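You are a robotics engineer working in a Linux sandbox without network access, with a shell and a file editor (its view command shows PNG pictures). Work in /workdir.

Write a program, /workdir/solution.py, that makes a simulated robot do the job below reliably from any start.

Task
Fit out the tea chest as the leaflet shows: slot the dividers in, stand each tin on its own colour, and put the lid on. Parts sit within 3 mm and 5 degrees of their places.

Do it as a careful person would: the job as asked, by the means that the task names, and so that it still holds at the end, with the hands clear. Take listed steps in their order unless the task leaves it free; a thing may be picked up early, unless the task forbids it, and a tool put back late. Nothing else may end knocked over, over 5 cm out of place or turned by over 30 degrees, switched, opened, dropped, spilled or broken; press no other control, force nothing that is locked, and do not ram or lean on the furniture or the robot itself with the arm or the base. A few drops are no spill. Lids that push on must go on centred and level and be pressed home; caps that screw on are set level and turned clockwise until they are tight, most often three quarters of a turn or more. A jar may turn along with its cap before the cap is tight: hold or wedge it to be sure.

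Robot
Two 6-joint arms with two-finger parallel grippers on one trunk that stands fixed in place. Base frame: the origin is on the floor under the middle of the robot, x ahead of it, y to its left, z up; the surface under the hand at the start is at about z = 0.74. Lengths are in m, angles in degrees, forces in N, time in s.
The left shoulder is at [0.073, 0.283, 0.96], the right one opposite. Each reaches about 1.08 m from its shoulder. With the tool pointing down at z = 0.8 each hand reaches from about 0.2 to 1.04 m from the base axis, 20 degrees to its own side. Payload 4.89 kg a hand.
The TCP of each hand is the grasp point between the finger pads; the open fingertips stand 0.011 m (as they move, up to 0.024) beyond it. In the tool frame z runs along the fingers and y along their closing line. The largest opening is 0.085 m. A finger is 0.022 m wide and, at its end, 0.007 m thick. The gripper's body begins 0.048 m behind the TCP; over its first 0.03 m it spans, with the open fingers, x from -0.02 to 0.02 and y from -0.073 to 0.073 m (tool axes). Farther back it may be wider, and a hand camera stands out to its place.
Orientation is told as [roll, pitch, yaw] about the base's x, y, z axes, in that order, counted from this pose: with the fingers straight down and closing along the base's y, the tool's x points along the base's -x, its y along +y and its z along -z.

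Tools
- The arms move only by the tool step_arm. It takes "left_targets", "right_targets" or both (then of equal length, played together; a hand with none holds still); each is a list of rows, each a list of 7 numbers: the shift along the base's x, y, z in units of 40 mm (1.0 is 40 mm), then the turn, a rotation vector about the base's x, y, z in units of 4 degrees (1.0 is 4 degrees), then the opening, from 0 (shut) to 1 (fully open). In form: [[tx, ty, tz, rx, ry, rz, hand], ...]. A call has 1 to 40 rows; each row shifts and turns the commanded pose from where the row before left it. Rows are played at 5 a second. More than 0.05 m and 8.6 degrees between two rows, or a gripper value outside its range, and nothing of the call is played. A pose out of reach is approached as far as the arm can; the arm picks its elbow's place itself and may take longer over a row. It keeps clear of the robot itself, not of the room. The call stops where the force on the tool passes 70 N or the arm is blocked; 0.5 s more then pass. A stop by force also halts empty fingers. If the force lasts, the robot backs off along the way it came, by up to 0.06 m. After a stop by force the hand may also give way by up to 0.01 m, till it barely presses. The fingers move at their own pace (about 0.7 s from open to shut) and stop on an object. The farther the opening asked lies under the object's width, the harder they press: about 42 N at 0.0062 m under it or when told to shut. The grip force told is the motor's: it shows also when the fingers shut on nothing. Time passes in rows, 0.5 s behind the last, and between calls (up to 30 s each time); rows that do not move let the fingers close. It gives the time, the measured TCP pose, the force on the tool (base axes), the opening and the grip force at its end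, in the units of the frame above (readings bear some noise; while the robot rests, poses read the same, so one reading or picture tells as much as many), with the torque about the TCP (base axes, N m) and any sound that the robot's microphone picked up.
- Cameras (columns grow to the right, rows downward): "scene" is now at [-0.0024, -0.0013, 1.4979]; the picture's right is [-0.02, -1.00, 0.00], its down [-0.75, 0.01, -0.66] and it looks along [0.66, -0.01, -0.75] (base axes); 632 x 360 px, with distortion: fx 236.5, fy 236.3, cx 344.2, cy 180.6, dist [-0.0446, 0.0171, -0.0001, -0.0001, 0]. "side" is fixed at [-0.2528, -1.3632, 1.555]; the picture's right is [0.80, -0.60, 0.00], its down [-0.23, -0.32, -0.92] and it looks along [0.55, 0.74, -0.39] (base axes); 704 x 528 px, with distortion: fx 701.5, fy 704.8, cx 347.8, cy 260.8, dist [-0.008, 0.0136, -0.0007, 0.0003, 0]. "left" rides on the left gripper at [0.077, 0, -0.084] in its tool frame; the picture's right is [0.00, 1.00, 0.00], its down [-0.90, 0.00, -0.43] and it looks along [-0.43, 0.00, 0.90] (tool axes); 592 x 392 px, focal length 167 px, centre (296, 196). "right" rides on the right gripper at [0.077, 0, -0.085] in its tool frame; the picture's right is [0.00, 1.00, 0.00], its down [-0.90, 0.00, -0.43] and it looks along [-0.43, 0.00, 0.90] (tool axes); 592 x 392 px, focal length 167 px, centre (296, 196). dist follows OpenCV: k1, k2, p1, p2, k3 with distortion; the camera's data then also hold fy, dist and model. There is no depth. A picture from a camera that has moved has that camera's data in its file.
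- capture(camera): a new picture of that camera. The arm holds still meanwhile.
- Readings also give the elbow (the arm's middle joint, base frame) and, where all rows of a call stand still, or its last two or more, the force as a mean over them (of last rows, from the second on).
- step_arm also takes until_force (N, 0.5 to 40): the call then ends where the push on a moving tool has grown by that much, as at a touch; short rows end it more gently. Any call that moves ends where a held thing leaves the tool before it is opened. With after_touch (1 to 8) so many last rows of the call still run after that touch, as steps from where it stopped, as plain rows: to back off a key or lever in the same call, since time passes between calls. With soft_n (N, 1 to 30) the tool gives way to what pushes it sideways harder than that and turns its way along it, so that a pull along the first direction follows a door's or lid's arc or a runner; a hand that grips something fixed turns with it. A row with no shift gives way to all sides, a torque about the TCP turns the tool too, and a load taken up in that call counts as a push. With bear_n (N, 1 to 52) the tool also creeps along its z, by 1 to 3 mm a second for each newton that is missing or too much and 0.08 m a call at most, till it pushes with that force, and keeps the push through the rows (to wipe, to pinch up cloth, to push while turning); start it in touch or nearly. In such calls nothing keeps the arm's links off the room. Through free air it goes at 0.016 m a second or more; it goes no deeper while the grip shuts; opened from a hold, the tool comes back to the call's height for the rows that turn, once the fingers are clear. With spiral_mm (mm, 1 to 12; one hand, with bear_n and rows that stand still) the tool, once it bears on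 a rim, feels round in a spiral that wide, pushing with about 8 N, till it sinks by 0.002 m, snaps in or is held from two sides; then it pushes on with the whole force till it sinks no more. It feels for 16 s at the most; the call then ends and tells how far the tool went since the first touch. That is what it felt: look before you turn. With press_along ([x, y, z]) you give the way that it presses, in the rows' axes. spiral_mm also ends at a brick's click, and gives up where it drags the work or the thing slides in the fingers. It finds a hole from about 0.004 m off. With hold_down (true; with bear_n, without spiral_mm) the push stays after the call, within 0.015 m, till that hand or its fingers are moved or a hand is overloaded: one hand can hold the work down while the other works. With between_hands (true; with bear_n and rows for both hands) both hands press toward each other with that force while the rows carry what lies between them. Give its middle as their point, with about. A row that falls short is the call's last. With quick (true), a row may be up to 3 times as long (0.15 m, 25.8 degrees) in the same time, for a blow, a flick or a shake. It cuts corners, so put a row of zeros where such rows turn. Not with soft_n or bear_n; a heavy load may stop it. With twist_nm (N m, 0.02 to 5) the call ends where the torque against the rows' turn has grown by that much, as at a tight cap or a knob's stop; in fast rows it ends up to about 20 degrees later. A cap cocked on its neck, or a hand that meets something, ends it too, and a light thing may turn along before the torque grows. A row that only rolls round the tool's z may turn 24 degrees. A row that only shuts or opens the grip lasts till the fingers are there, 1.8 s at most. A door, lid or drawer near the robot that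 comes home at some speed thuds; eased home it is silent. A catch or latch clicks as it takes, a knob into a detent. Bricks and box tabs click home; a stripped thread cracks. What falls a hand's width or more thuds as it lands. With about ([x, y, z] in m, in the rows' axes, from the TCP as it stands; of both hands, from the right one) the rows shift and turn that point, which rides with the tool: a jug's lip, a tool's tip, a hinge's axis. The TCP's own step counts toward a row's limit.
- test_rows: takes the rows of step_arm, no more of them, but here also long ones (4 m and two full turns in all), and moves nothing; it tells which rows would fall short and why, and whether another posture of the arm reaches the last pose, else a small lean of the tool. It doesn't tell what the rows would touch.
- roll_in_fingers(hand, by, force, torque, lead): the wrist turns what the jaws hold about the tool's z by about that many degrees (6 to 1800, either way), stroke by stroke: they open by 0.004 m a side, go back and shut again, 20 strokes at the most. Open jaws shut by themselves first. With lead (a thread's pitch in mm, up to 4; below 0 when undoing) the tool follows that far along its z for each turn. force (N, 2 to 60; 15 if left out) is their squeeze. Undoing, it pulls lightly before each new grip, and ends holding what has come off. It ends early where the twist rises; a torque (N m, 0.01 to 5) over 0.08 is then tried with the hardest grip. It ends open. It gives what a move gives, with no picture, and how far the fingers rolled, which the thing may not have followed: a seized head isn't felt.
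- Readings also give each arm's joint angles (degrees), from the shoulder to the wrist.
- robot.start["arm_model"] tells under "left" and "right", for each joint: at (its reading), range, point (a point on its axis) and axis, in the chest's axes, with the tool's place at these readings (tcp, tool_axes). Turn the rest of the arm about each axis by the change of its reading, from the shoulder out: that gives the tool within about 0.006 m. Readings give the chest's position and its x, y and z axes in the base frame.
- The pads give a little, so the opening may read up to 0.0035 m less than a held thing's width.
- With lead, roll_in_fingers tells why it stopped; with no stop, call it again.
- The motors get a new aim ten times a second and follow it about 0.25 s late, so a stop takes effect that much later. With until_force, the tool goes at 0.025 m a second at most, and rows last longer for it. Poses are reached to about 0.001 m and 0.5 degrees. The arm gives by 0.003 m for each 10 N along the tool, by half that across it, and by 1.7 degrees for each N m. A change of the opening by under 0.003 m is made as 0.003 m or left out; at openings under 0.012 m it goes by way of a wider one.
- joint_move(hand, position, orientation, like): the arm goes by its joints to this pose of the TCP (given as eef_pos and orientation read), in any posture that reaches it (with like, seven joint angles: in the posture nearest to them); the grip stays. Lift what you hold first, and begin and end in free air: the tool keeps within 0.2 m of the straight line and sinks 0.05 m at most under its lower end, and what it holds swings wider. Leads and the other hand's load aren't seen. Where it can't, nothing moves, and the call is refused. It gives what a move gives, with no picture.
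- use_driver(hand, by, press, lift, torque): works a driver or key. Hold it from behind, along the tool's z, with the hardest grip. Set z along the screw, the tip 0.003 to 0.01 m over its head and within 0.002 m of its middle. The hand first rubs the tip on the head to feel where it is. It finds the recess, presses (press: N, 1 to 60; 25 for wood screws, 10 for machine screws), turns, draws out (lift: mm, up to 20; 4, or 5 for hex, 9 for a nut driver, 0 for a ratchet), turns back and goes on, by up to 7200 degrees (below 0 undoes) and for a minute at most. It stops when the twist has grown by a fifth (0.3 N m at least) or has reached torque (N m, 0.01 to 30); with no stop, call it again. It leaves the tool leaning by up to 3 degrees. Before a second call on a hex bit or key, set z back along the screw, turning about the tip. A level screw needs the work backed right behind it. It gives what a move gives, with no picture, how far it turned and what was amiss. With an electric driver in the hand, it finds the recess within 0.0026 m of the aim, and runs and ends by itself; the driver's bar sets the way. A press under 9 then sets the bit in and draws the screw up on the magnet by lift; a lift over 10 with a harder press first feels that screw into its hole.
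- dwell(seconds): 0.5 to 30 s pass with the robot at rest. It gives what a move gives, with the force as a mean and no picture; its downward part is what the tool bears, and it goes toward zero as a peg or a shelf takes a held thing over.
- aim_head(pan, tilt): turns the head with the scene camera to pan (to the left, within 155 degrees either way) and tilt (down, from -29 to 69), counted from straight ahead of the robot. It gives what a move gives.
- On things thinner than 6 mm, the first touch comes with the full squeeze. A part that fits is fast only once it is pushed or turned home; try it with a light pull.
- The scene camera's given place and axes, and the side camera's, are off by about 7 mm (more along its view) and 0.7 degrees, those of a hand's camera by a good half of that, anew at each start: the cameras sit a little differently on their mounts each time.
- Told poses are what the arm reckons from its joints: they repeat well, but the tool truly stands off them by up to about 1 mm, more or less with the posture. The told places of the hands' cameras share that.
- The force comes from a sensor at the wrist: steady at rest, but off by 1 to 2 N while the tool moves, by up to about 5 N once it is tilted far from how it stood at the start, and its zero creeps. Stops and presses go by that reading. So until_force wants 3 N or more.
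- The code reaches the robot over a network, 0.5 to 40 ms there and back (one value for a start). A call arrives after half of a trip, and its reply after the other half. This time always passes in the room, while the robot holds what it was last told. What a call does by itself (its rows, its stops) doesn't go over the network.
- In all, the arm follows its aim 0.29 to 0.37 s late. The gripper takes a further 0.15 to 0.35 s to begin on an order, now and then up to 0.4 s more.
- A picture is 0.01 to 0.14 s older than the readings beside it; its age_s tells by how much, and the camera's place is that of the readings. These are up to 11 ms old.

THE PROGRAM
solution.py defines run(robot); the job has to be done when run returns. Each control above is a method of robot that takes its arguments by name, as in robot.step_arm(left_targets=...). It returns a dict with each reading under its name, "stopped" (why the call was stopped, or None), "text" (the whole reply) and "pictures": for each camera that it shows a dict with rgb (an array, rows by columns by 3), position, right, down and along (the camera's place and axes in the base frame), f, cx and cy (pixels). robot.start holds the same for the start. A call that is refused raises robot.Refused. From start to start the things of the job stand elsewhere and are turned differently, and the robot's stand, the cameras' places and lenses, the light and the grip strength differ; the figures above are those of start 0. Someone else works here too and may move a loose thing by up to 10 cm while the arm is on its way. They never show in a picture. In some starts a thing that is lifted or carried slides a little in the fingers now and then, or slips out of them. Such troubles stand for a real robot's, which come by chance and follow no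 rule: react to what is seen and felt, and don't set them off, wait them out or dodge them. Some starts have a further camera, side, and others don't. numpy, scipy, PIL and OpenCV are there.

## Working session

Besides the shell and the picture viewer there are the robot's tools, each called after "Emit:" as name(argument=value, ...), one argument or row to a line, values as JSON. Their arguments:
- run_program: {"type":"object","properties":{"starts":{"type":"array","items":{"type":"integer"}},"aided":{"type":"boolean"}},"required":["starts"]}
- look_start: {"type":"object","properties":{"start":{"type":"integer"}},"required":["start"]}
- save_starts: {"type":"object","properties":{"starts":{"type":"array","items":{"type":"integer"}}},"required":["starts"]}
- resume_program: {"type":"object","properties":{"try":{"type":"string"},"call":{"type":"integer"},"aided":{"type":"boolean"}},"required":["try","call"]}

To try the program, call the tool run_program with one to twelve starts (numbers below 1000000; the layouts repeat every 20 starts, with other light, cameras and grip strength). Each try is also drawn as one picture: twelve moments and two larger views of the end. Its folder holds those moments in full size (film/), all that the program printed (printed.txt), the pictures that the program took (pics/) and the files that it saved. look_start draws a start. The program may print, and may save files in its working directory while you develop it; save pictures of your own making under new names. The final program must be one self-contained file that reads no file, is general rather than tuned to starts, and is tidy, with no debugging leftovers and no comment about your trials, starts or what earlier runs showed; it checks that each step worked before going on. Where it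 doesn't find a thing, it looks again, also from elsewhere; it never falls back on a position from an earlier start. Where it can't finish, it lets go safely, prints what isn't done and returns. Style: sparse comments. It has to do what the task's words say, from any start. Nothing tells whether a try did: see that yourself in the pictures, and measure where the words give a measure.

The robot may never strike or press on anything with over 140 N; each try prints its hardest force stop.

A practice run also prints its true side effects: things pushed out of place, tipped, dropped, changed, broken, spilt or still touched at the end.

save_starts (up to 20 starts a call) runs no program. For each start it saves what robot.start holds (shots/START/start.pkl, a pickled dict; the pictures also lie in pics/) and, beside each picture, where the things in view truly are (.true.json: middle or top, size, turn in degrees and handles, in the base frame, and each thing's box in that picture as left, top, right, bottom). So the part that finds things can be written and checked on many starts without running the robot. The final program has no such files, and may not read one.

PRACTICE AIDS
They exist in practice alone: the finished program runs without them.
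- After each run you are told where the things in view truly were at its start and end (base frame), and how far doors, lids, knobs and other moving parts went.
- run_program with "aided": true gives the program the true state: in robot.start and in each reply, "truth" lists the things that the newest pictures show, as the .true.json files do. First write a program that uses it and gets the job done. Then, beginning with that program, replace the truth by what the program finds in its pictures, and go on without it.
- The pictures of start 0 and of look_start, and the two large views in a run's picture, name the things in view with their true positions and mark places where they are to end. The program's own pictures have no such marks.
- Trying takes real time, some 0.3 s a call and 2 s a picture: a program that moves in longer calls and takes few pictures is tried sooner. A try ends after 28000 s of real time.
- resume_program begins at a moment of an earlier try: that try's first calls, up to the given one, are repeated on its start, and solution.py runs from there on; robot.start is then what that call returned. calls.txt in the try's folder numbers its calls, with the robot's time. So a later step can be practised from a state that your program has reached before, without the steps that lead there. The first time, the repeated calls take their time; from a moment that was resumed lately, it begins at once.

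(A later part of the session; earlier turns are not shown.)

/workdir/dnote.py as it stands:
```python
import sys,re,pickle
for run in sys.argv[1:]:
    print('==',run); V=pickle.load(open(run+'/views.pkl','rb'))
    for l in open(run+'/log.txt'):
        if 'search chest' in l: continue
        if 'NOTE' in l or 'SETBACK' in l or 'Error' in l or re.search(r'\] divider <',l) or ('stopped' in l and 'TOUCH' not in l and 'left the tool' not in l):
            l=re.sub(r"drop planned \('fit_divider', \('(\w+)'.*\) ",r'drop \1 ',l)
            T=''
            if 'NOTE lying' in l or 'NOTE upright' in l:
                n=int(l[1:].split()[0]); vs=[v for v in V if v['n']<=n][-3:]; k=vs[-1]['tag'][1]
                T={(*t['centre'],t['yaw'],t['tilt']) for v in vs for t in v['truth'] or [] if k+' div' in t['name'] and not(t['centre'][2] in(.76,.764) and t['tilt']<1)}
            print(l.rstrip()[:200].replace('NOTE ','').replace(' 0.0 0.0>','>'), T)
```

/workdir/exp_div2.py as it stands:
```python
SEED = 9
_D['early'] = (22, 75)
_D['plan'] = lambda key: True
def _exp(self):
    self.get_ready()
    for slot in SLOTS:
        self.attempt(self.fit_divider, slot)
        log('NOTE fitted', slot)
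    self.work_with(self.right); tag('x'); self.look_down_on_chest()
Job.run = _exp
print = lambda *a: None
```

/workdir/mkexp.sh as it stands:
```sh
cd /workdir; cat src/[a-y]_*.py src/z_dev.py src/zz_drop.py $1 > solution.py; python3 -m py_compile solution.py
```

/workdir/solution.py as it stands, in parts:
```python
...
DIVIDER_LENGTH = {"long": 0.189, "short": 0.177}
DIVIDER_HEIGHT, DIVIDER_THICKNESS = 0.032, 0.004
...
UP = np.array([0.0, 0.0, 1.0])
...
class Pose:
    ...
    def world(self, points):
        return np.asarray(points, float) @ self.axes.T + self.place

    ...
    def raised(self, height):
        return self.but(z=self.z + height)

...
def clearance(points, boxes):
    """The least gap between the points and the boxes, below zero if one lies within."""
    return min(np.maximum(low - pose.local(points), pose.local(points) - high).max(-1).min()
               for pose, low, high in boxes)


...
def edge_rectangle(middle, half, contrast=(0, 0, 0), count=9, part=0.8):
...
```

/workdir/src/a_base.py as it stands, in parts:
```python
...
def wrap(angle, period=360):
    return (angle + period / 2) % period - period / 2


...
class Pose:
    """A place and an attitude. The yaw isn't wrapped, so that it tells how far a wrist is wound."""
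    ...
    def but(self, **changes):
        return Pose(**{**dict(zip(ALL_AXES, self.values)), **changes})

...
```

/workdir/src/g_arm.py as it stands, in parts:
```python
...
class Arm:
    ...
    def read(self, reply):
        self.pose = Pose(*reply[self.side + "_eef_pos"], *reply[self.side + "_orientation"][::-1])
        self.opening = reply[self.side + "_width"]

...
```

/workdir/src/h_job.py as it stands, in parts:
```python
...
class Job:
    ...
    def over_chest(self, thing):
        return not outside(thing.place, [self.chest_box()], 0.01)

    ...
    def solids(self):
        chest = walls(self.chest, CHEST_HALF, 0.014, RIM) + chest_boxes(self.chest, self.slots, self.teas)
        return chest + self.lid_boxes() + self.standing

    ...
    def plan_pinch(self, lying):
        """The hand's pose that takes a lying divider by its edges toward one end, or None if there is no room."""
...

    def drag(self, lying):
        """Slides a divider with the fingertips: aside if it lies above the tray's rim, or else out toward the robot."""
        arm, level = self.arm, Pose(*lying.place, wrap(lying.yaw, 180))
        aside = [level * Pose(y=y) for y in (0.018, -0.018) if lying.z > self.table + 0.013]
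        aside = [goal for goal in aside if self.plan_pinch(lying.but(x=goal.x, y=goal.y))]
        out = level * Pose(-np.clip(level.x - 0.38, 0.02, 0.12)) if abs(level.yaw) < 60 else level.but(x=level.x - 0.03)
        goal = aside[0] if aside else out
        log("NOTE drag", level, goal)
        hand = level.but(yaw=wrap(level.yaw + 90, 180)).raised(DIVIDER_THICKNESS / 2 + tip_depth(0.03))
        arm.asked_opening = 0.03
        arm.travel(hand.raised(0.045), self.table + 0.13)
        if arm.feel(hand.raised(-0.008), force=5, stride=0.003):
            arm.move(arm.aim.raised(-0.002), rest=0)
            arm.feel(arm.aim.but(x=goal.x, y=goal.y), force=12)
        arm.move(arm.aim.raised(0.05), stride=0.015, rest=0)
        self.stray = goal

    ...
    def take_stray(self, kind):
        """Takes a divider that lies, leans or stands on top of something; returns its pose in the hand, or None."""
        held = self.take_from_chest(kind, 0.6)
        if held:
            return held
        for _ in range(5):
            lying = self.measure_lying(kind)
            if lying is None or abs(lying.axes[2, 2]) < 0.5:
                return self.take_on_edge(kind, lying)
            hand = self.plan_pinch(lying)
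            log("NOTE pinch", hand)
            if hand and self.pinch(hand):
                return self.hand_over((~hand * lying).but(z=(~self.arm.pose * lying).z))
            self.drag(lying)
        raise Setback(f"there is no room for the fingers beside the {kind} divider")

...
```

Emit:
run_program(
  starts=[7,12,3,14,16,18],
  aided=true,
)

```text
start 7: the program ran to its end; ended at 393 s after 197 calls; force stops 0; side effects: none; picture: runs/035_start7/film.png
truly, at the start (base frame, m): tea chest middle [0.685, 0.091, 0.761], turned -89.0 degrees; long divider middle [0.715, -0.072, 0.76], turned -2.0 degrees; short divider middle [0.714, -0.128, 0.76], turned -2.0 degrees; long divider middle [0.714, -0.1, 0.76], turned -2.0 degrees; short divider middle [0.713, -0.156, 0.76], turned -2.0 degrees; rooibos tin middle [0.732, 0.281, 0.772], turned -94.0 degrees; ginger tin middle [0.643, 0.43, 0.772], turned -111.0 degrees; camomile tin middle [0.804, 0.364, 0.772], turned -60.0 degrees; mint tin middle [0.655, 0.275, 0.772], turned -77.0 degrees; sencha tin middle [0.81, 0.287, 0.772], turned -111.0 degrees; assam tin middle [0.721, 0.436, 0.772], turned -60.0 degrees; berry tin middle [0.649, 0.353, 0.772], turned -94.0 degrees; rose tin middle [0.799, 0.442, 0.772], turned -77.0 degrees; oolong tin middle [0.727, 0.358, 0.772], turned -111.0 degrees; glazed lid middle [0.709, -0.277, 0.776], turned -92.0 degrees; cream tray middle [0.727, 0.358, 0.747], turned -86.0 degrees
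truly, at the end (base frame, m): tea chest middle [0.685, 0.092, 0.761], turned -89.0 degrees; long divider middle [0.714, 0.092, 0.764], turned -89.0 degrees; short divider middle [0.686, 0.06, 0.764], turned 1.0 degrees; long divider middle [0.656, 0.091, 0.764], turned -89.0 degrees; short divider middle [0.685, 0.123, 0.764], turned 2.0 degrees; rooibos tin middle [0.732, 0.281, 0.772], turned -94.0 degrees; ginger tin middle [0.643, 0.43, 0.772], turned -111.0 degrees; camomile tin middle [0.804, 0.364, 0.772], turned -60.0 degrees; mint tin middle [0.655, 0.275, 0.772], turned -77.0 degrees; sencha tin middle [0.81, 0.287, 0.772], turned -111.0 degrees; assam tin middle [0.721, 0.436, 0.772], turned -60.0 degrees; berry tin middle [0.649, 0.353, 0.772], turned -94.0 degrees; rose tin middle [0.799, 0.442, 0.772], turned -77.0 degrees; oolong tin middle [0.727, 0.358, 0.772], turned -111.0 degrees; glazed lid middle [0.709, -0.28, 0.776], turned -91.0 degrees; leaflet middle [0.987, 0.066, 0.873], turned -89.0 degrees

start 12: the program ran to its end; ended at 433 s after 222 calls; force stops 0; side effects: none; picture: runs/035_start12/film.png
truly, at the start (base frame, m): tea chest middle [0.57, 0.011, 0.761], turned -92.0 degrees; long divider middle [0.647, -0.172, 0.76], turned 3.0 degrees; short divider middle [0.65, -0.228, 0.76], turned 3.0 degrees; long divider middle [0.649, -0.2, 0.76], turned 3.0 degrees; short divider middle [0.651, -0.256, 0.76], turned 3.0 degrees; rooibos tin middle [0.631, 0.189, 0.772], turned -99.0 degrees; ginger tin middle [0.557, 0.347, 0.772], turned -116.0 degrees; camomile tin middle [0.711, 0.266, 0.772], turned -65.0 degrees; mint tin middle [0.553, 0.191, 0.772], turned -82.0 degrees; sencha tin middle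 [0.705, 0.167, 0.772], turned -46.0 degrees; assam tin middle [0.635, 0.345, 0.772], turned -65.0 degrees; berry tin middle [0.555, 0.269, 0.772], turned -99.0 degrees; rose tin middle [0.713, 0.344, 0.772], turned -82.0 degrees; oolong tin middle [0.633, 0.267, 0.772], turned -116.0 degrees; glazed lid middle [0.657, -0.377, 0.776], turned -87.0 degrees; cream tray middle [0.633, 0.267, 0.747], turned -91.0 degrees
truly, at the end (base frame, m): tea chest middle [0.57, 0.011, 0.761], turned -92.0 degrees; long divider middle [0.6, 0.01, 0.764], turned 88.0 degrees; short divider middle [0.57, -0.02, 0.764], turned -2.0 degrees; long divider middle [0.542, 0.012, 0.764], turned 88.0 degrees; short divider middle [0.572, 0.042, 0.764], turned -2.0 degrees; rooibos tin middle [0.631, 0.189, 0.772], turned -99.0 degrees; ginger tin middle [0.557, 0.347, 0.772], turned -116.0 degrees; camomile tin middle [0.711, 0.266, 0.772], turned -65.0 degrees; mint tin middle [0.553, 0.191, 0.772], turned -82.0 degrees; sencha tin middle [0.705, 0.167, 0.772], turned -46.0 degrees; assam tin middle [0.635, 0.345, 0.772], turned -65.0 degrees; berry tin middle [0.555, 0.269, 0.772], turned -99.0 degrees; rose tin middle [0.713, 0.344, 0.772], turned -82.0 degrees; oolong tin middle [0.633, 0.267, 0.772], turned -116.0 degrees; glazed lid middle [0.657, -0.381, 0.776], turned -87.0 degrees; leaflet middle [0.918, 0.06, 0.873], turned -85.0 degrees

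start 3: the program ran to its end; ended at 617 s after 293 calls; force stops 0; side effects: none; picture: runs/035_start3/film.png
truly, at the start (base frame, m): tea chest middle [0.633, -0.01, 0.761], turned -91.0 degrees; long divider middle [0.624, -0.173, 0.76], turned -5.0 degrees; short divider middle [0.619, -0.229, 0.76], turned -5.0 degrees; long divider middle [0.621, -0.201, 0.76], turned -5.0 degrees; short divider middle [0.616, -0.257, 0.76], turned -5.0 degrees; rooibos tin middle [0.659, 0.177, 0.772], turned -96.0 degrees; ginger tin middle [0.576, 0.331, 0.772], turned -113.0 degrees; camomile tin middle [0.735, 0.257, 0.772], turned -62.0 degrees; mint tin middle [0.565, 0.24, 0.772], turned 108.0 degrees; sencha tin middle [0.727, 0.164, 0.772], turned 17.0 degrees; assam tin middle [0.654, 0.333, 0.772], turned -62.0 degrees; berry tin middle [0.509, 0.143, 0.768], turned 55.0 degrees; rose tin middle [0.732, 0.335, 0.772], turned -79.0 degrees; oolong tin middle [0.657, 0.255, 0.772], turned -113.0 degrees; glazed lid middle [0.606, -0.377, 0.776], turned -95.0 degrees; black tray middle [0.611, -0.318, 0.747], turned -95.0 degrees
truly, at the end (base frame, m): tea chest middle [0.633, -0.011, 0.761], turned -91.0 degrees; long divider middle [0.662, -0.012, 0.764], turned -91.0 degrees; short divider middle [0.632, -0.042, 0.764], turned -1.0 degrees; long divider middle [0.604, -0.011, 0.764], turned 89.0 degrees; short divider middle [0.634, 0.019, 0.764], turned -1.0 degrees; rooibos tin middle [0.659, 0.177, 0.772], turned -96.0 degrees; ginger tin middle [0.576, 0.331, 0.772], turned -113.0 degrees; camomile tin middle [0.735, 0.257, 0.772], turned -62.0 degrees; mint tin middle [0.565, 0.24, 0.772], turned 108.0 degrees; sencha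 tin middle [0.727, 0.164, 0.772], turned 17.0 degrees; assam tin middle [0.654, 0.333, 0.772], turned -62.0 degrees; berry tin middle [0.509, 0.143, 0.768], turned 55.0 degrees; rose tin middle [0.732, 0.335, 0.772], turned -79.0 degrees; oolong tin middle [0.657, 0.255, 0.772], turned -113.0 degrees; glazed lid middle [0.605, -0.381, 0.776], turned -95.0 degrees; leaflet middle [0.92, 0.094, 0.873], turned -89.0 degrees

start 14: the program ran to its end; ended at 500 s after 248 calls; force stops 0; side effects: none; picture: runs/035_start14/film.png
truly, at the start (base frame, m): tea chest middle [0.649, 0.062, 0.761], turned -83.0 degrees; long divider middle [0.678, -0.124, 0.76], turned -3.0 degrees; short divider middle [0.674, -0.18, 0.76], turned -3.0 degrees; long divider middle [0.676, -0.152, 0.76], turned -3.0 degrees; short divider middle [0.673, -0.208, 0.76], turned -3.0 degrees; rooibos tin middle [0.63, 0.281, 0.772], turned -99.0 degrees; ginger tin middle [0.555, 0.438, 0.772], turned -116.0 degrees; camomile tin middle [0.709, 0.358, 0.772], turned -65.0 degrees; mint tin middle [0.549, 0.261, 0.772], turned 121.0 degrees; sencha tin middle [0.714, 0.27, 0.772], turned -102.0 degrees; assam tin middle [0.633, 0.437, 0.772], turned -65.0 degrees; berry tin middle [0.553, 0.36, 0.772], turned -99.0 degrees; rose tin middle [0.711, 0.436, 0.772], turned -82.0 degrees; oolong tin middle [0.631, 0.359, 0.772], turned -116.0 degrees; glazed lid middle [0.666, -0.328, 0.776], turned -93.0 degrees; black tray middle [0.669, -0.268, 0.747], turned -93.0 degrees
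truly, at the end (base frame, m): tea chest middle [0.648, 0.063, 0.761], turned -82.0 degrees; long divider middle [0.677, 0.066, 0.764], turned -82.0 degrees; short divider middle [0.652, 0.032, 0.764], turned 8.0 degrees; long divider middle [0.62, 0.059, 0.764], turned -82.0 degrees; short divider middle [0.644, 0.093, 0.764], turned 8.0 degrees; rooibos tin middle [0.63, 0.281, 0.772], turned -99.0 degrees; ginger tin middle [0.555, 0.438, 0.772], turned -116.0 degrees; camomile tin middle [0.709, 0.358, 0.772], turned -65.0 degrees; mint tin middle [0.549, 0.261, 0.772], turned 121.0 degrees; sencha tin middle [0.714, 0.27, 0.772], turned -102.0 degrees; assam tin middle [0.633, 0.437, 0.772], turned -65.0 degrees; berry tin middle [0.553, 0.36, 0.772], turned -99.0 degrees; rose tin middle [0.711, 0.436, 0.772], turned -82.0 degrees; oolong tin middle [0.631, 0.359, 0.772], turned -116.0 degrees; glazed lid middle [0.665, -0.332, 0.776], turned -94.0 degrees; leaflet middle [0.929, 0.085, 0.873], turned -89.0 degrees

start 16: the program ran to its end; ended at 563 s after 194 calls; force stops 0; side effects: none; picture: runs/035_start16/film.png
truly, at the start (base frame, m): tea chest middle [0.557, -0.012, 0.761], turned -89.0 degrees; long divider middle [0.59, -0.177, 0.76], turned -6.0 degrees; short divider middle [0.584, -0.233, 0.76], turned -6.0 degrees; long divider middle [0.587, -0.205, 0.76], turned -6.0 degrees; short divider middle [0.581, -0.26, 0.76], turned -6.0 degrees; rooibos tin middle [0.59, 0.225, 0.772], turned -95.0 degrees; ginger tin middle [0.504, 0.377, 0.772], turned -112.0 degrees; camomile tin middle [0.664, 0.307, 0.772], turned -61.0 degrees; mint tin middle [0.512, 0.221, 0.772], turned -78.0 degrees; sencha tin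 middle [0.668, 0.229, 0.772], turned -112.0 degrees; assam tin middle [0.582, 0.381, 0.772], turned -61.0 degrees; berry tin middle [0.508, 0.299, 0.772], turned -95.0 degrees; rose tin middle [0.66, 0.385, 0.772], turned -78.0 degrees; oolong tin middle [0.586, 0.303, 0.772], turned -112.0 degrees; glazed lid middle [0.568, -0.381, 0.776], turned -96.0 degrees; cream tray middle [0.586, 0.303, 0.747], turned -87.0 degrees
truly, at the end (base frame, m): tea chest middle [0.537, -0.011, 0.761], turned -90.0 degrees; long divider middle [0.659, -0.009, 0.742], turned -89.0 degrees; short divider middle [0.584, -0.233, 0.76], turned -6.0 degrees; long divider middle [0.566, -0.011, 0.764], turned 90.0 degrees; short divider middle [0.581, -0.26, 0.76], turned -6.0 degrees; rooibos tin middle [0.59, 0.225, 0.772], turned -95.0 degrees; ginger tin middle [0.504, 0.377, 0.772], turned -112.0 degrees; camomile tin middle [0.664, 0.307, 0.772], turned -61.0 degrees; mint tin middle [0.512, 0.221, 0.772], turned -78.0 degrees; sencha tin middle [0.668, 0.229, 0.772], turned -112.0 degrees; assam tin middle [0.582, 0.381, 0.772], turned -61.0 degrees; berry tin middle [0.508, 0.299, 0.772], turned -95.0 degrees; rose tin middle [0.66, 0.385, 0.772], turned -78.0 degrees; oolong tin middle [0.586, 0.303, 0.772], turned -112.0 degrees; glazed lid middle [0.568, -0.381, 0.776], turned -96.0 degrees; black tray middle [0.575, -0.321, 0.747], turned -96.0 degrees

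start 18: the program ran to its end; ended at 371 s after 198 calls; force stops 0; side effects: none; picture: runs/035_start18/film.png
truly, at the start (base frame, m): tea chest middle [0.617, -0.014, 0.761], turned -92.0 degrees; long divider middle [0.654, -0.176, 0.76], turned -1.0 degrees; short divider middle [0.653, -0.232, 0.76], turned -1.0 degrees; long divider middle [0.654, -0.204, 0.76], turned -1.0 degrees; short divider middle [0.653, -0.26, 0.76], turned -1.0 degrees; rooibos tin middle [0.647, 0.253, 0.772], turned -94.0 degrees; ginger tin middle [0.586, 0.34, 0.772], turned -120.0 degrees; camomile tin middle [0.647, 0.184, 0.772], turned 16.0 degrees; mint tin middle [0.574, 0.163, 0.772], turned 60.0 degrees; sencha tin middle [0.728, 0.171, 0.772], turned -120.0 degrees; assam tin middle [0.664, 0.333, 0.772], turned -69.0 degrees; berry tin middle [0.584, 0.239, 0.772], turned 6.0 degrees; rose tin middle [0.742, 0.326, 0.772], turned -86.0 degrees; oolong tin middle [0.502, 0.252, 0.768], turned 66.0 degrees; glazed lid middle [0.651, -0.381, 0.776], turned -91.0 degrees; cream tray middle [0.657, 0.256, 0.747], turned -95.0 degrees
truly, at the end (base frame, m): tea chest middle [0.617, -0.015, 0.761], turned -92.0 degrees; long divider middle [0.646, -0.015, 0.764], turned 89.0 degrees; short divider middle [0.616, -0.046, 0.764], turned -2.0 degrees; long divider middle [0.588, -0.014, 0.764], turned 88.0 degrees; short divider middle [0.618, 0.016, 0.764], turned -1.0 degrees; rooibos tin middle [0.647, 0.253, 0.772], turned -94.0 degrees; ginger tin middle [0.586, 0.34, 0.772], turned -120.0 degrees; camomile tin middle [0.647, 0.184, 0.772], turned 16.0 degrees; mint tin middle [0.574, 0.163, 0.772], turned 60.0 degrees; sencha tin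 middle [0.728, 0.171, 0.772], turned -120.0 degrees; assam tin middle [0.664, 0.333, 0.772], turned -69.0 degrees; berry tin middle [0.584, 0.239, 0.772], turned 6.0 degrees; rose tin middle [0.742, 0.326, 0.772], turned -86.0 degrees; oolong tin middle [0.502, 0.252, 0.768], turned 66.0 degrees; glazed lid middle [0.651, -0.385, 0.776], turned -91.0 degrees; leaflet middle [0.921, -0.011, 0.873], turned -90.0 degrees
```

```bash
cd /workdir && python3 dnote.py runs/035_start16 runs/035_start3 | grep -v "\] divider <" | cut -c1-200
```

```text
== runs/035_start16
[36 82s] drop long 43.3482 
[41 91s] SETBACK a part slipped out of the right hand 
[49 100s] upright <674.7 -16.8 746.2 | -104.4 -4.5 0.5> 0.1932 <679.7 2.6 744.7 | -104.4 -4.5 0.5> -0.0 {(0.678, -0.01, 0.742, -93.0, 90)}
[58 119s] lying <678.4 -10.7 741.6 | 266.7 -0.1 0.2> 0.6491 0.35 {(0.678, -0.01, 0.742, -93.0, 90)}
[58 119s] pinch None 
[58 119s] drag <678.4 -10.7 741.6 | 86.7> <648.4 -10.7 741.6 | 86.7> 
[71 150s] lying <658.7 -9.7 742.2 | -89.2 0.1 -1.5> 0.216 0.2491 {(0.659, -0.009, 0.742, -89.0, 90)}
[77 165s] upright <659.9 0.2 738.7 | 102.8 -18.4 -2.3> 0.2045 <664.1 -18.4 732.3 | 102.8 -18.4 -2.3> -0.0 {(0.659, -0.009, 0.742, -89.0, 90)}
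[103 230s] fitted ('long', 0, 0.029, 0) 
[112 261s] SETBACK no long divider is to be seen 
[122 282s] lying <658.7 -10.2 741.1 | -89.1 0.2 0.5> 0.164 0.1877 {(0.659, -0.009, 0.742, -89.0, 90)}
[130 329s] SETBACK no long divider is to be seen 
[140 348s] lying <658.6 -10.4 741.3 | -89.1 0.3 2.1> 0.1643 0.1797 {(0.659, -0.009, 0.742, -89.0, 90)}
[150 397s] SETBACK no long divider is to be seen 
[159 420s] lying <658.3 -10.3 741.4 | -89.3 0.0 3.6> 0.1661 0.1835 {(0.659, -0.009, 0.742, -89.0, 90)}
[171 475s] SETBACK no long divider is to be seen 
[182 500s] lying <658.7 -10.1 741.7 | -89.1 0.1 0.5> 0.1676 0.1871 {(0.659, -0.009, 0.742, -89.0, 90)}
[191 550s] SETBACK no long divider is to be seen 
== runs/035_start3
[37 85s] drop long 26.5713 
[41 92s] SETBACK a part slipped out of the right hand 
[50 102s] upright <564.2 -2.4 759.1 | 91.9 -2.5 0.4> 0.2727 <564.2 -2.8 759.1 | 91.9 -2.5 0.4> 0.0443 {(0.565, 0.001, 0.776, 101.0, 116)}
[60 127s] lying <563.5 2.2 767.0 | -79.3 9.0 8.0> 0.6296 0.3705 {(0.565, 0.001, 0.776, 101.0, 116)}
[60 127s] pinch None 
[60 127s] drag <563.5 2.2 767.0 | -79.3> <581.2 5.6 767.0 | -79.3> 
[79 164s] lying <566.1 0.9 774.8 | -77.0 11.3 -23.3> 0.7025 0.5886 {(0.566, 0.001, 0.775, 102.0, 114)}
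[79 164s] pinch <563.7 48.7 804.1 | -77.0 11.3 -23.3> 
[109 239s] fitted ('long', 0, 0.029, 0) 
[119 264s] drop long 48.5507 
[125 274s] SETBACK a part slipped out of the right hand 
[134 284s] upright <543.7 -7.9 782.8 | 89.2 -0.0 0.2> 0.625 <543.7 -8.2 782.8 | 89.2 -0.0 0.2> 0.1771 {(0.544, -0.008, 0.799, 89.0, 0)}
[152 323s] fitted ('long', 0, -0.029, 0) 
[159 339s] drop short 72.3944 
[168 355s] SETBACK a part slipped out of the right hand 
[176 364s] upright <643.3 -41.7 748.0 | -0.9 -0.2 0.1> 0.0 <632.7 -41.5 748.0 | -0.9 -0.2 0.1> 0.376 set()
[184 385s] lying <626.6 -332.6 785.3 | 151.1 10.0 31.4> 0.0025 0.0053 set()
[190 406s] upright <643.1 -41.7 748.1 | -1.0 -0.1 0.2> 0.9773 <631.5 -41.5 748.1 | -1.0 -0.1 0.2> 0.3176 set()
[207 449s] fitted ('short', 0.031, 0, 90) 
[223 476s] drop short 44.5343 
[229 486s] SETBACK a part slipped out of the right hand 
[237 494s] upright <627.4 -64.4 765.2 | 0.7 14.4 -0.5> 0.3286 <635.7 -64.3 763.1 | 0.7 14.4 -0.5> 0.0004 {(0.63, -0.065, 0.785, -1.0, 90)}
[248 517s] lying <630.0 -64.9 784.9 | 179.7 0.3 1.8> 0.6192 0.8802 {(0.63, -0.065, 0.785, -1.0, 90)}
[248 517s] pinch <577.9 -63.9 805.9 | -0.3 -0.3 -1.8> 
[273 578s] divider not home 
[289 608s] fitted ('short', -0.031, 0, 90) 
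```

```bash
cd /workdir && python3 - <<'E'
p='src/h_job.py'; s=open(p).read()
def rep(old,new):
    global s
    assert s.count(old)==1,(s.count(old),old)
    s=s.replace(old,new)
rep('''        """Slides a divider with the fingertips: aside if it lies above the tray's rim, or else out toward the robot."""
        arm, level = self.arm, Pose(*lying.place, wrap(lying.yaw, 180))
        aside = [level * Pose(y=y) for y in (0.018, -0.018) if lying.z > self.table + 0.013]
        aside = [goal for goal in aside if self.plan_pinch(lying.but(x=goal.x, y=goal.y))]
        out = level * Pose(-np.clip(level.x - 0.38, 0.02, 0.12)) if abs(level.yaw) < 60 else level.but(x=level.x - 0.03)
        goal = aside[0] if aside else out
''','''        """Slides a divider with the fingertips: to where it can be pinched, or else out toward the robot."""
        arm, level = self.arm, Pose(*lying.place, wrap(lying.yaw, 180))
        on_tray = lying.z < self.table + 0.013 and lying.y < self.chest.y - 0.13
        shifts = [(0, 0.018), (0, -0.018)] + [(-0.07, 0), (0.07, 0)] * (not self.over_chest(lying))
        goals = [level * Pose(*shift) for shift in shifts if not on_tray]
        out = level * Pose(-np.clip(level.x - 0.38, 0.02, 0.12)) if abs(level.yaw) < 60 else level.but(x=level.x - 0.03)
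        goal = next((goal for goal in goals if self.plan_pinch(lying.but(x=goal.x, y=goal.y))), out)
''')
open(p,'w').write(s)
E
cat exp_div.py; sh mkexp.sh exp_div2.py; python3 - <<'E'
import sys; sys.argv=['x']
from dev import *
class A: 
    side='right'; table=.7396
    within_reach=Arm.within_reach; reaches=Arm.reaches
j=Job.__new__(Job); j.arm=A(); j.chest=Pose(.557,-.012,.7396,-89); j.slots=[];j.teas=[];j.lid=None;j.standing=[]
ly=Pose(.6784,-.0107,.7416,266.7)
lv=Pose(*ly.place,wrap(ly.yaw,180))
for sh in [(0,0),(0,.018),(0,-.018),(-.07,0),(.07,0)]:
    g=lv*Pose(*sh); print(sh,g,j.plan_pinch(ly.but(x=g.x,y=g.y)))
E
```

```text
SEED = 2
_D['early'] = (9, 15)
_D['plan'] = lambda key: True
def _exp(self):
    self.get_ready()
    for slot in SLOTS:
        self.attempt(self.fit_divider, slot)
        log('NOTE fitted', slot)
    self.work_with(self.right); tag('x'); self.look_down_on_chest()
Job.run = _exp
(0, 0) <678.4 -10.7 741.6 | 86.7 0.0 0.0> None
(0, 0.018) <660.4 -9.7 741.6 | 86.7 0.0 0.0> <657.4 -61.6 762.9 | 86.7 0.0 0.0>
(0, -0.018) <696.4 -11.7 741.6 | 86.7 0.0 0.0> None
(-0.07, 0) <674.4 -80.6 741.6 | 86.7 0.0 0.0> <670.7 -144.5 762.9 | 86.7 0.0 0.0>
(0.07, 0) <682.4 59.2 741.6 | 86.7 0.0 0.0> None
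```

```bash
cd /workdir && python3 - <<'E'
p='src/h_job.py'; s=open(p).read()
def rep(old,new):
    global s
    assert s.count(old)==1,(s.count(old),old)
    s=s.replace(old,new)
rep('''        goals = [level * Pose(*shift) for shift in shifts if not on_tray]
''','''        goals = [Pose(*level.world((*shift, 0)), *lying.values[3:]) for shift in shifts if not on_tray]
        rim = edge_rectangle(UP * 0, (DIVIDER_LENGTH[kind] / 2, DIVIDER_HEIGHT / 2), count=24, part=1)[:, :3]
        goals = [goal for goal in goals if clearance(goal.raised(0.004).world(rim), self.solids()) > -0.002]
''')
rep('''        goal = next((goal for goal in goals if self.plan_pinch(lying.but(x=goal.x, y=goal.y))), out)
''','''        goal = next(filter(self.plan_pinch, goals), out)
''')
rep("def drag(self, lying):","def drag(self, kind, lying):")
rep("self.drag(lying)","self.drag(kind, lying)")
open(p,'w').write(s)
E
sh mkexp.sh exp_div2.py; python3 - <<'E'
import sys; sys.argv=['x']
from dev import *
import solution
class A: 
    side='right'; table=.7396
    within_reach=Arm.within_reach; reaches=Arm.reaches
    def travel(s,*a): raise StopIteration
j=Job.__new__(Job); j.arm=A(); j.chest=Pose(.557,-.012,.7396,-89); j.slots=[];j.teas=[];j.lid=None;j.standing=[]
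Job.drag.__globals__['log']=print
for ly in [Pose(.6784,-.0107,.7416,266.7),Pose(.44,-.0107,.7416,266.7),Pose(.56,-.135,.7416,3),Pose(.56,.11,.7416,3)]:
    print(j.plan_pinch(ly))
    try: j.drag('long',ly)
    except StopIteration: pass
E
sed -i 's/^SEED = .*/SEED = 5/' exp_div.py; sh mkexp.sh exp_div.py
```

```text
None
NOTE drag <678.4 -10.7 741.6 | 86.7 0.0 0.0> <674.4 -80.6 741.6 | 266.7 0.0 0.0>
None
NOTE drag <440.0 -10.7 741.6 | 86.7 0.0 0.0> <422.0 -9.7 741.6 | 266.7 0.0 0.0>
None
NOTE drag <560.0 -135.0 741.6 | 3.0 0.0 0.0> <560.9 -153.0 741.6 | 3.0 0.0 0.0>
None
NOTE drag <560.0 110.0 741.6 | 3.0 0.0 0.0> <559.1 128.0 741.6 | 3.0 0.0 0.0>
```

Emit:
run_program(
  starts=[1,2,5,8,11,13],
  aided=true,
)

```text
start 1: the program ran to its end; ended at 506 s after 242 calls; force stops 0; side effects: none; picture: runs/036_start1/film.png
truly, at the start (base frame, m): tea chest middle [0.65, 0.083, 0.761], turned -90.0 degrees; long divider middle [0.693, -0.101, 0.76], turned -11.0 degrees; short divider middle [0.683, -0.156, 0.76], turned -11.0 degrees; long divider middle [0.688, -0.128, 0.76], turned -11.0 degrees; short divider middle [0.678, -0.183, 0.76], turned -11.0 degrees; rooibos tin middle [0.627, 0.276, 0.772], turned -104.0 degrees; ginger tin middle [0.565, 0.439, 0.772], turned -121.0 degrees; camomile tin middle [0.712, 0.346, 0.772], turned -70.0 degrees; mint tin middle [0.549, 0.284, 0.772], turned -87.0 degrees; sencha tin middle [0.705, 0.269, 0.772], turned -121.0 degrees; assam tin middle [0.642, 0.432, 0.772], turned -70.0 degrees; berry tin middle [0.557, 0.362, 0.772], turned -104.0 degrees; rose tin middle [0.72, 0.424, 0.772], turned -87.0 degrees; oolong tin middle [0.635, 0.354, 0.772], turned -121.0 degrees;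 glazed lid middle [0.655, -0.302, 0.776], turned -101.0 degrees; cream tray middle [0.635, 0.354, 0.747], turned -96.0 degrees
truly, at the end (base frame, m): tea chest middle [0.65, 0.082, 0.761], turned -90.0 degrees; long divider middle [0.679, 0.082, 0.764], turned 90.0 degrees; short divider middle [0.649, 0.052, 0.764], turned 0.0 degrees; long divider middle [0.621, 0.083, 0.764], turned 90.0 degrees; short divider middle [0.65, 0.113, 0.764], turned 0.0 degrees; rooibos tin middle [0.627, 0.276, 0.772], turned -104.0 degrees; ginger tin middle [0.565, 0.439, 0.772], turned -121.0 degrees; camomile tin middle [0.712, 0.346, 0.772], turned -70.0 degrees; mint tin middle [0.549, 0.284, 0.772], turned -87.0 degrees; sencha tin middle [0.705, 0.269, 0.772], turned -121.0 degrees; assam tin middle [0.642, 0.432, 0.772], turned -70.0 degrees; berry tin middle [0.557, 0.362, 0.772], turned -104.0 degrees; rose tin middle [0.72, 0.424, 0.772], turned -87.0 degrees; oolong tin middle [0.635, 0.354, 0.772], turned -121.0 degrees; glazed lid middle [0.655, -0.305, 0.776], turned -100.0 degrees; leaflet middle [0.93, 0.085, 0.873], turned -90.0 degrees
Setback: a part slipped out of the right hand.
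Setback: a part slipped out of the right hand.
Setback: a part slipped out of the right hand.
Setback: a part slipped out of the right hand.
END calls 242 cpu 71

start 2: the program ran to its end; ended at 780 s after 379 calls; force stops 0; side effects: none; picture: runs/036_start2/film.png
truly, at the start (base frame, m): tea chest middle [0.643, 0.003, 0.761], turned 172.0 degrees; long divider middle [0.679, -0.172, 0.76], turned -4.0 degrees; short divider middle [0.675, -0.228, 0.76], turned -4.0 degrees; long divider middle [0.677, -0.2, 0.76], turned -4.0 degrees; short divider middle [0.673, -0.256, 0.76], turned -4.0 degrees; rooibos tin middle [0.696, 0.206, 0.772], turned -106.0 degrees; ginger tin middle [0.641, 0.372, 0.772], turned -123.0 degrees; camomile tin middle [0.784, 0.272, 0.772], turned -72.0 degrees; mint tin middle [0.619, 0.217, 0.772], turned -89.0 degrees; sencha tin middle [0.794, 0.186, 0.772], turned -88.0 degrees; assam tin middle [0.718, 0.36, 0.772], turned -72.0 degrees; berry tin middle [0.55, 0.264, 0.768], turned 169.0 degrees; rose tin middle [0.796, 0.349, 0.772], turned -89.0 degrees; oolong tin middle [0.682, 0.281, 0.772], turned 157.0 degrees; glazed lid middle [0.665, -0.377, 0.776], turned -94.0 degrees; black tray middle [0.669, -0.317, 0.747], turned -94.0 degrees
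truly, at the end (base frame, m): tea chest middle [0.72, 0.032, 0.761], turned 173.0 degrees; long divider middle [0.683, -0.161, 0.757], turned -4.0 degrees; short divider middle [0.675, -0.228, 0.76], turned -4.0 degrees; long divider middle [0.677, -0.2, 0.76], turned -4.0 degrees; short divider middle [0.673, -0.256, 0.76], turned -4.0 degrees; rooibos tin middle [0.696, 0.206, 0.772], turned -106.0 degrees; ginger tin middle [0.641, 0.372, 0.772], turned -123.0 degrees; camomile tin middle [0.784, 0.272, 0.772], turned -72.0 degrees; mint tin middle [0.619, 0.217, 0.772], turned -89.0 degrees; sencha tin middle [0.794, 0.186, 0.772], turned -88.0 degrees; assam tin middle [0.718, 0.36, 0.772], turned -72.0 degrees; berry tin middle [0.55, 0.264, 0.768], turned 169.0 degrees; rose tin middle [0.796, 0.349, 0.772], turned -89.0 degrees; oolong tin middle [0.682, 0.281, 0.772], turned 157.0 degrees; glazed lid middle [0.665, -0.377, 0.776], turned -94.0 degrees; black tray middle [0.669, -0.317, 0.747], turned -94.0 degrees
Setback: the views of the chest don't agree.
Setback: a part slipped out of the right hand.
Setback: there is no room for the fingers beside the long divider.
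Setback: there is no room for the fingers beside the long divider.
Setback: there is no room for the fingers beside the long divider.
Setback: there is no room for the fingers beside the long divider.
Stopped: there is no room for the fingers beside the long divider. Not in place: a long divider, a long divider, a short divider, a short divider, the camomile tin, the ginger tin, the rooibos tin, the assam tin, the sencha tin, the mint tin, the oolong tin, the rose tin, the berry tin, the lid.
END calls 379 cpu 125

start 5: the program ran to its end; ended at 810 s after 357 calls; force stops 0; side effects: none; picture: runs/036_start5/film.png
truly, at the start (base frame, m): tea chest middle [0.621, 0.028, 0.761], turned -77.0 degrees; long divider middle [0.69, -0.177, 0.76], turned -6.0 degrees; short divider middle [0.685, -0.233, 0.76], turned -6.0 degrees; long divider middle [0.688, -0.205, 0.76], turned -6.0 degrees; short divider middle [0.682, -0.261, 0.76], turned -6.0 degrees; rooibos tin middle [0.509, 0.238, 0.768], turned -103.0 degrees; ginger tin middle [0.579, 0.387, 0.772], turned -115.0 degrees; camomile tin middle [0.735, 0.309, 0.772], turned -64.0 degrees; mint tin middle [0.623, 0.23, 0.772], turned -119.0 degrees; sencha tin middle [0.734, 0.231, 0.772], turned -115.0 degrees; assam tin middle [0.657, 0.387, 0.772], turned -64.0 degrees; berry tin middle [0.579, 0.309, 0.772], turned -98.0 degrees; rose tin middle [0.735, 0.387, 0.772], turned -81.0 degrees; oolong tin middle [0.657, 0.309, 0.772], turned -115.0 degrees; glazed lid middle [0.67, -0.381, 0.776], turned -96.0 degrees; black tray middle [0.676, -0.321, 0.747], turned -96.0 degrees
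truly, at the end (base frame, m): tea chest middle [0.622, 0.027, 0.761], turned -77.0 degrees; long divider middle [0.594, 0.02, 0.764], turned -77.0 degrees; short divider middle [0.629, -0.004, 0.764], turned -167.0 degrees; long divider middle [0.65, 0.033, 0.764], turned -77.0 degrees; short divider middle [0.615, 0.057, 0.764], turned -167.0 degrees; rooibos tin middle [0.509, 0.238, 0.768], turned -103.0 degrees; ginger tin middle [0.579, 0.387, 0.772], turned -115.0 degrees; camomile tin middle [0.735, 0.309, 0.772], turned -64.0 degrees; mint tin middle [0.623, 0.23, 0.772], turned -119.0 degrees; sencha tin middle [0.734, 0.231, 0.772], turned -115.0 degrees; assam tin middle [0.657, 0.387, 0.772], turned -64.0 degrees; berry tin middle [0.579, 0.309, 0.772], turned -98.0 degrees; rose tin middle [0.735, 0.387, 0.772], turned -81.0 degrees; oolong tin middle [0.657, 0.309, 0.772], turned -115.0 degrees; glazed lid middle [0.67, -0.385, 0.776], turned -96.0 degrees; leaflet middle [0.933, 0.008, 0.873], turned -92.0 degrees
Setback: a part slipped out of the right hand.
Setback: no long divider is to be seen.
Setback: a part slipped out of the right hand.
Setback: a part slipped out of the right hand.
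Setback: a part slipped out of the right hand.
Setback: the short divider isn't where it was seen.
END calls 357 cpu 158

start 8: the program ran to its end; ended at 904 s after 420 calls; force stops 0; side effects: none; picture: runs/036_start8/film.png
truly, at the start (base frame, m): tea chest middle [0.645, 0.034, 0.761], turned -96.0 degrees; long divider middle [0.574, -0.125, 0.76], turned 0.0 degrees; short divider middle [0.574, -0.181, 0.76], turned 0.0 degrees; long divider middle [0.574, -0.153, 0.76], turned 0.0 degrees; short divider middle [0.574, -0.209, 0.76], turned 0.0 degrees; rooibos tin middle [0.679, 0.226, 0.772], turned -72.0 degrees; ginger tin middle [0.575, 0.386, 0.772], turned -104.0 degrees; camomile tin middle [0.743, 0.339, 0.772], turned -53.0 degrees; mint tin middle [0.604, 0.233, 0.772], turned -70.0 degrees; sencha tin middle [0.757, 0.262, 0.772], turned -104.0 degrees; assam tin middle [0.651, 0.401, 0.772], turned -53.0 degrees; berry tin middle [0.568, 0.31, 0.772], turned 30.0 degrees; rose tin middle [0.728, 0.416, 0.772], turned -70.0 degrees; oolong tin middle [0.666, 0.324, 0.772], turned -104.0 degrees; glazed lid middle [0.575, -0.33, 0.776], turned -90.0 degrees; black tray middle [0.575, -0.27, 0.747], turned -90.0 degrees
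truly, at the end (base frame, m): tea chest middle [0.644, 0.037, 0.761], turned -96.0 degrees; long divider middle [0.673, 0.034, 0.764], turned 84.0 degrees; short divider middle [0.641, 0.006, 0.764], turned -6.0 degrees; long divider middle [0.616, 0.04, 0.764], turned 84.0 degrees; short divider middle [0.648, 0.067, 0.764], turned -6.0 degrees; rooibos tin middle [0.679, 0.226, 0.772], turned -72.0 degrees; ginger tin middle [0.575, 0.386, 0.772], turned -104.0 degrees; camomile tin middle [0.743, 0.339, 0.772], turned -53.0 degrees; mint tin middle [0.604, 0.233, 0.772], turned -70.0 degrees; sencha tin middle [0.757, 0.262, 0.772], turned -104.0 degrees; assam tin middle [0.651, 0.401, 0.772], turned -53.0 degrees; berry tin middle [0.568, 0.31, 0.772], turned 30.0 degrees; rose tin middle [0.728, 0.416, 0.772], turned -70.0 degrees; oolong tin middle [0.666, 0.324, 0.772], turned -104.0 degrees; glazed lid middle [0.575, -0.359, 0.776], turned -89.0 degrees; leaflet middle [0.957, 0.112, 0.873], turned -94.0 degrees
Setback: a part slipped out of the right hand.
Setback: a part slipped out of the right hand.
Setback: there is no room for the fingers beside the long divider.
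Setback: a part slipped out of the right hand.
Setback: a part slipped out of the right hand.
END calls 420 cpu 130

start 11: the program ran to its end; ended at 572 s after 268 calls; force stops 0; side effects: none; picture: runs/036_start11/film.png
truly, at the start (base frame, m): tea chest middle [0.517, 0.108, 0.761], turned -102.0 degrees; long divider middle [0.639, -0.092, 0.76], turned -7.0 degrees; short divider middle [0.632, -0.148, 0.76], turned -7.0 degrees; long divider middle [0.636, -0.12, 0.76], turned -7.0 degrees; short divider middle [0.629, -0.175, 0.76], turned -7.0 degrees; rooibos tin middle [0.603, 0.302, 0.772], turned -100.0 degrees; ginger tin middle [0.528, 0.469, 0.772], turned -116.0 degrees; camomile tin middle [0.698, 0.388, 0.772], turned 18.0 degrees; mint tin middle [0.504, 0.305, 0.772], turned -31.0 degrees; sencha tin middle [0.67, 0.294, 0.772], turned -168.0 degrees; assam tin middle [0.606, 0.467, 0.772], turned -65.0 degrees; berry tin middle [0.526, 0.391, 0.772], turned -99.0 degrees; rose tin middle [0.684, 0.465, 0.772], turned -82.0 degrees; oolong tin middle [0.604, 0.389, 0.772], turned -116.0 degrees; glazed lid middle [0.614, -0.295, 0.776], turned -97.0 degrees; cream tray middle [0.604, 0.389, 0.747], turned -91.0 degrees
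truly, at the end (base frame, m): tea chest middle [0.518, 0.107, 0.761], turned -102.0 degrees; long divider middle [0.546, 0.101, 0.764], turned 78.0 degrees; short divider middle [0.511, 0.077, 0.764], turned -12.0 degrees; long divider middle [0.489, 0.113, 0.764], turned 78.0 degrees; short divider middle [0.525, 0.137, 0.764], turned -12.0 degrees; rooibos tin middle [0.603, 0.302, 0.772], turned -100.0 degrees; ginger tin middle [0.528, 0.469, 0.772], turned -116.0 degrees; camomile tin middle [0.698, 0.388, 0.772], turned 18.0 degrees; mint tin middle [0.504, 0.305, 0.772], turned -31.0 degrees; sencha tin middle [0.67, 0.294, 0.772], turned -168.0 degrees; assam tin middle [0.606, 0.467, 0.772], turned -65.0 degrees; berry tin middle [0.526, 0.391, 0.772], turned -99.0 degrees; rose tin middle [0.684, 0.465, 0.772], turned -82.0 degrees; oolong tin middle [0.604, 0.389, 0.772], turned -116.0 degrees; glazed lid middle [0.613, -0.301, 0.776], turned -97.0 degrees; leaflet middle [0.887, 0.073, 0.873], turned -92.0 degrees
Setback: a part slipped out of the right hand.
Setback: a part slipped out of the right hand.
Setback: a part slipped out of the right hand.
Setback: a part slipped out of the right hand.
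END calls 268 cpu 85

start 13: the program ran to its end; ended at 660 s after 303 calls; force stops 0; side effects: none; picture: runs/036_start13/film.png
truly, at the start (base frame, m): tea chest middle [0.612, -0.02, 0.761], turned -99.0 degrees; long divider middle [0.643, -0.207, 0.76], turned -12.0 degrees; short divider middle [0.632, -0.262, 0.76], turned -12.0 degrees; long divider middle [0.638, -0.235, 0.76], turned -12.0 degrees; short divider middle [0.626, -0.29, 0.76], turned -12.0 degrees; rooibos tin middle [0.628, 0.19, 0.772], turned -93.0 degrees; ginger tin middle [0.536, 0.338, 0.772], turned -110.0 degrees; camomile tin middle [0.699, 0.275, 0.772], turned -59.0 degrees; mint tin middle [0.551, 0.183, 0.772], turned -76.0 degrees; sencha tin middle [0.457, 0.155, 0.768], turned 73.0 degrees; assam tin middle [0.614, 0.345, 0.772], turned -59.0 degrees; berry tin middle [0.543, 0.26, 0.772], turned -93.0 degrees; rose tin middle [0.691, 0.353, 0.772], turned -76.0 degrees; oolong tin middle [0.621, 0.268, 0.772], turned -110.0 degrees; glazed lid middle [0.601, -0.408, 0.776], turned -102.0 degrees; black tray middle [0.614, -0.349, 0.747], turned -102.0 degrees
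truly, at the end (base frame, m): tea chest middle [0.612, -0.021, 0.761], turned -99.0 degrees; long divider middle [0.64, -0.026, 0.764], turned 81.0 degrees; short divider middle [0.607, -0.052, 0.764], turned -9.0 degrees; long divider middle [0.583, -0.017, 0.764], turned 81.0 degrees; short divider middle [0.616, 0.009, 0.764], turned -9.0 degrees; rooibos tin middle [0.628, 0.19, 0.772], turned -93.0 degrees; ginger tin middle [0.536, 0.338, 0.772], turned -110.0 degrees; camomile tin middle [0.699, 0.275, 0.772], turned -59.0 degrees; mint tin middle [0.551, 0.183, 0.772], turned -76.0 degrees; sencha tin middle [0.457, 0.155, 0.768], turned 73.0 degrees; assam tin middle [0.614, 0.345, 0.772], turned -59.0 degrees; berry tin middle [0.543, 0.26, 0.772], turned -93.0 degrees; rose tin middle [0.691, 0.353, 0.772], turned -76.0 degrees; oolong tin middle [0.621, 0.268, 0.772], turned -110.0 degrees; glazed lid middle [0.601, -0.424, 0.776], turned -100.0 degrees; leaflet middle [0.891, -0.036, 0.873], turned -90.0 degrees
Setback: a part slipped out of the right hand.
Setback: a part slipped out of the right hand.
Setback: a part slipped out of the right hand.
Setback: a part slipped out of the right hand.
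Setback: a part slipped out of the right hand.
END calls 303 cpu 118
```

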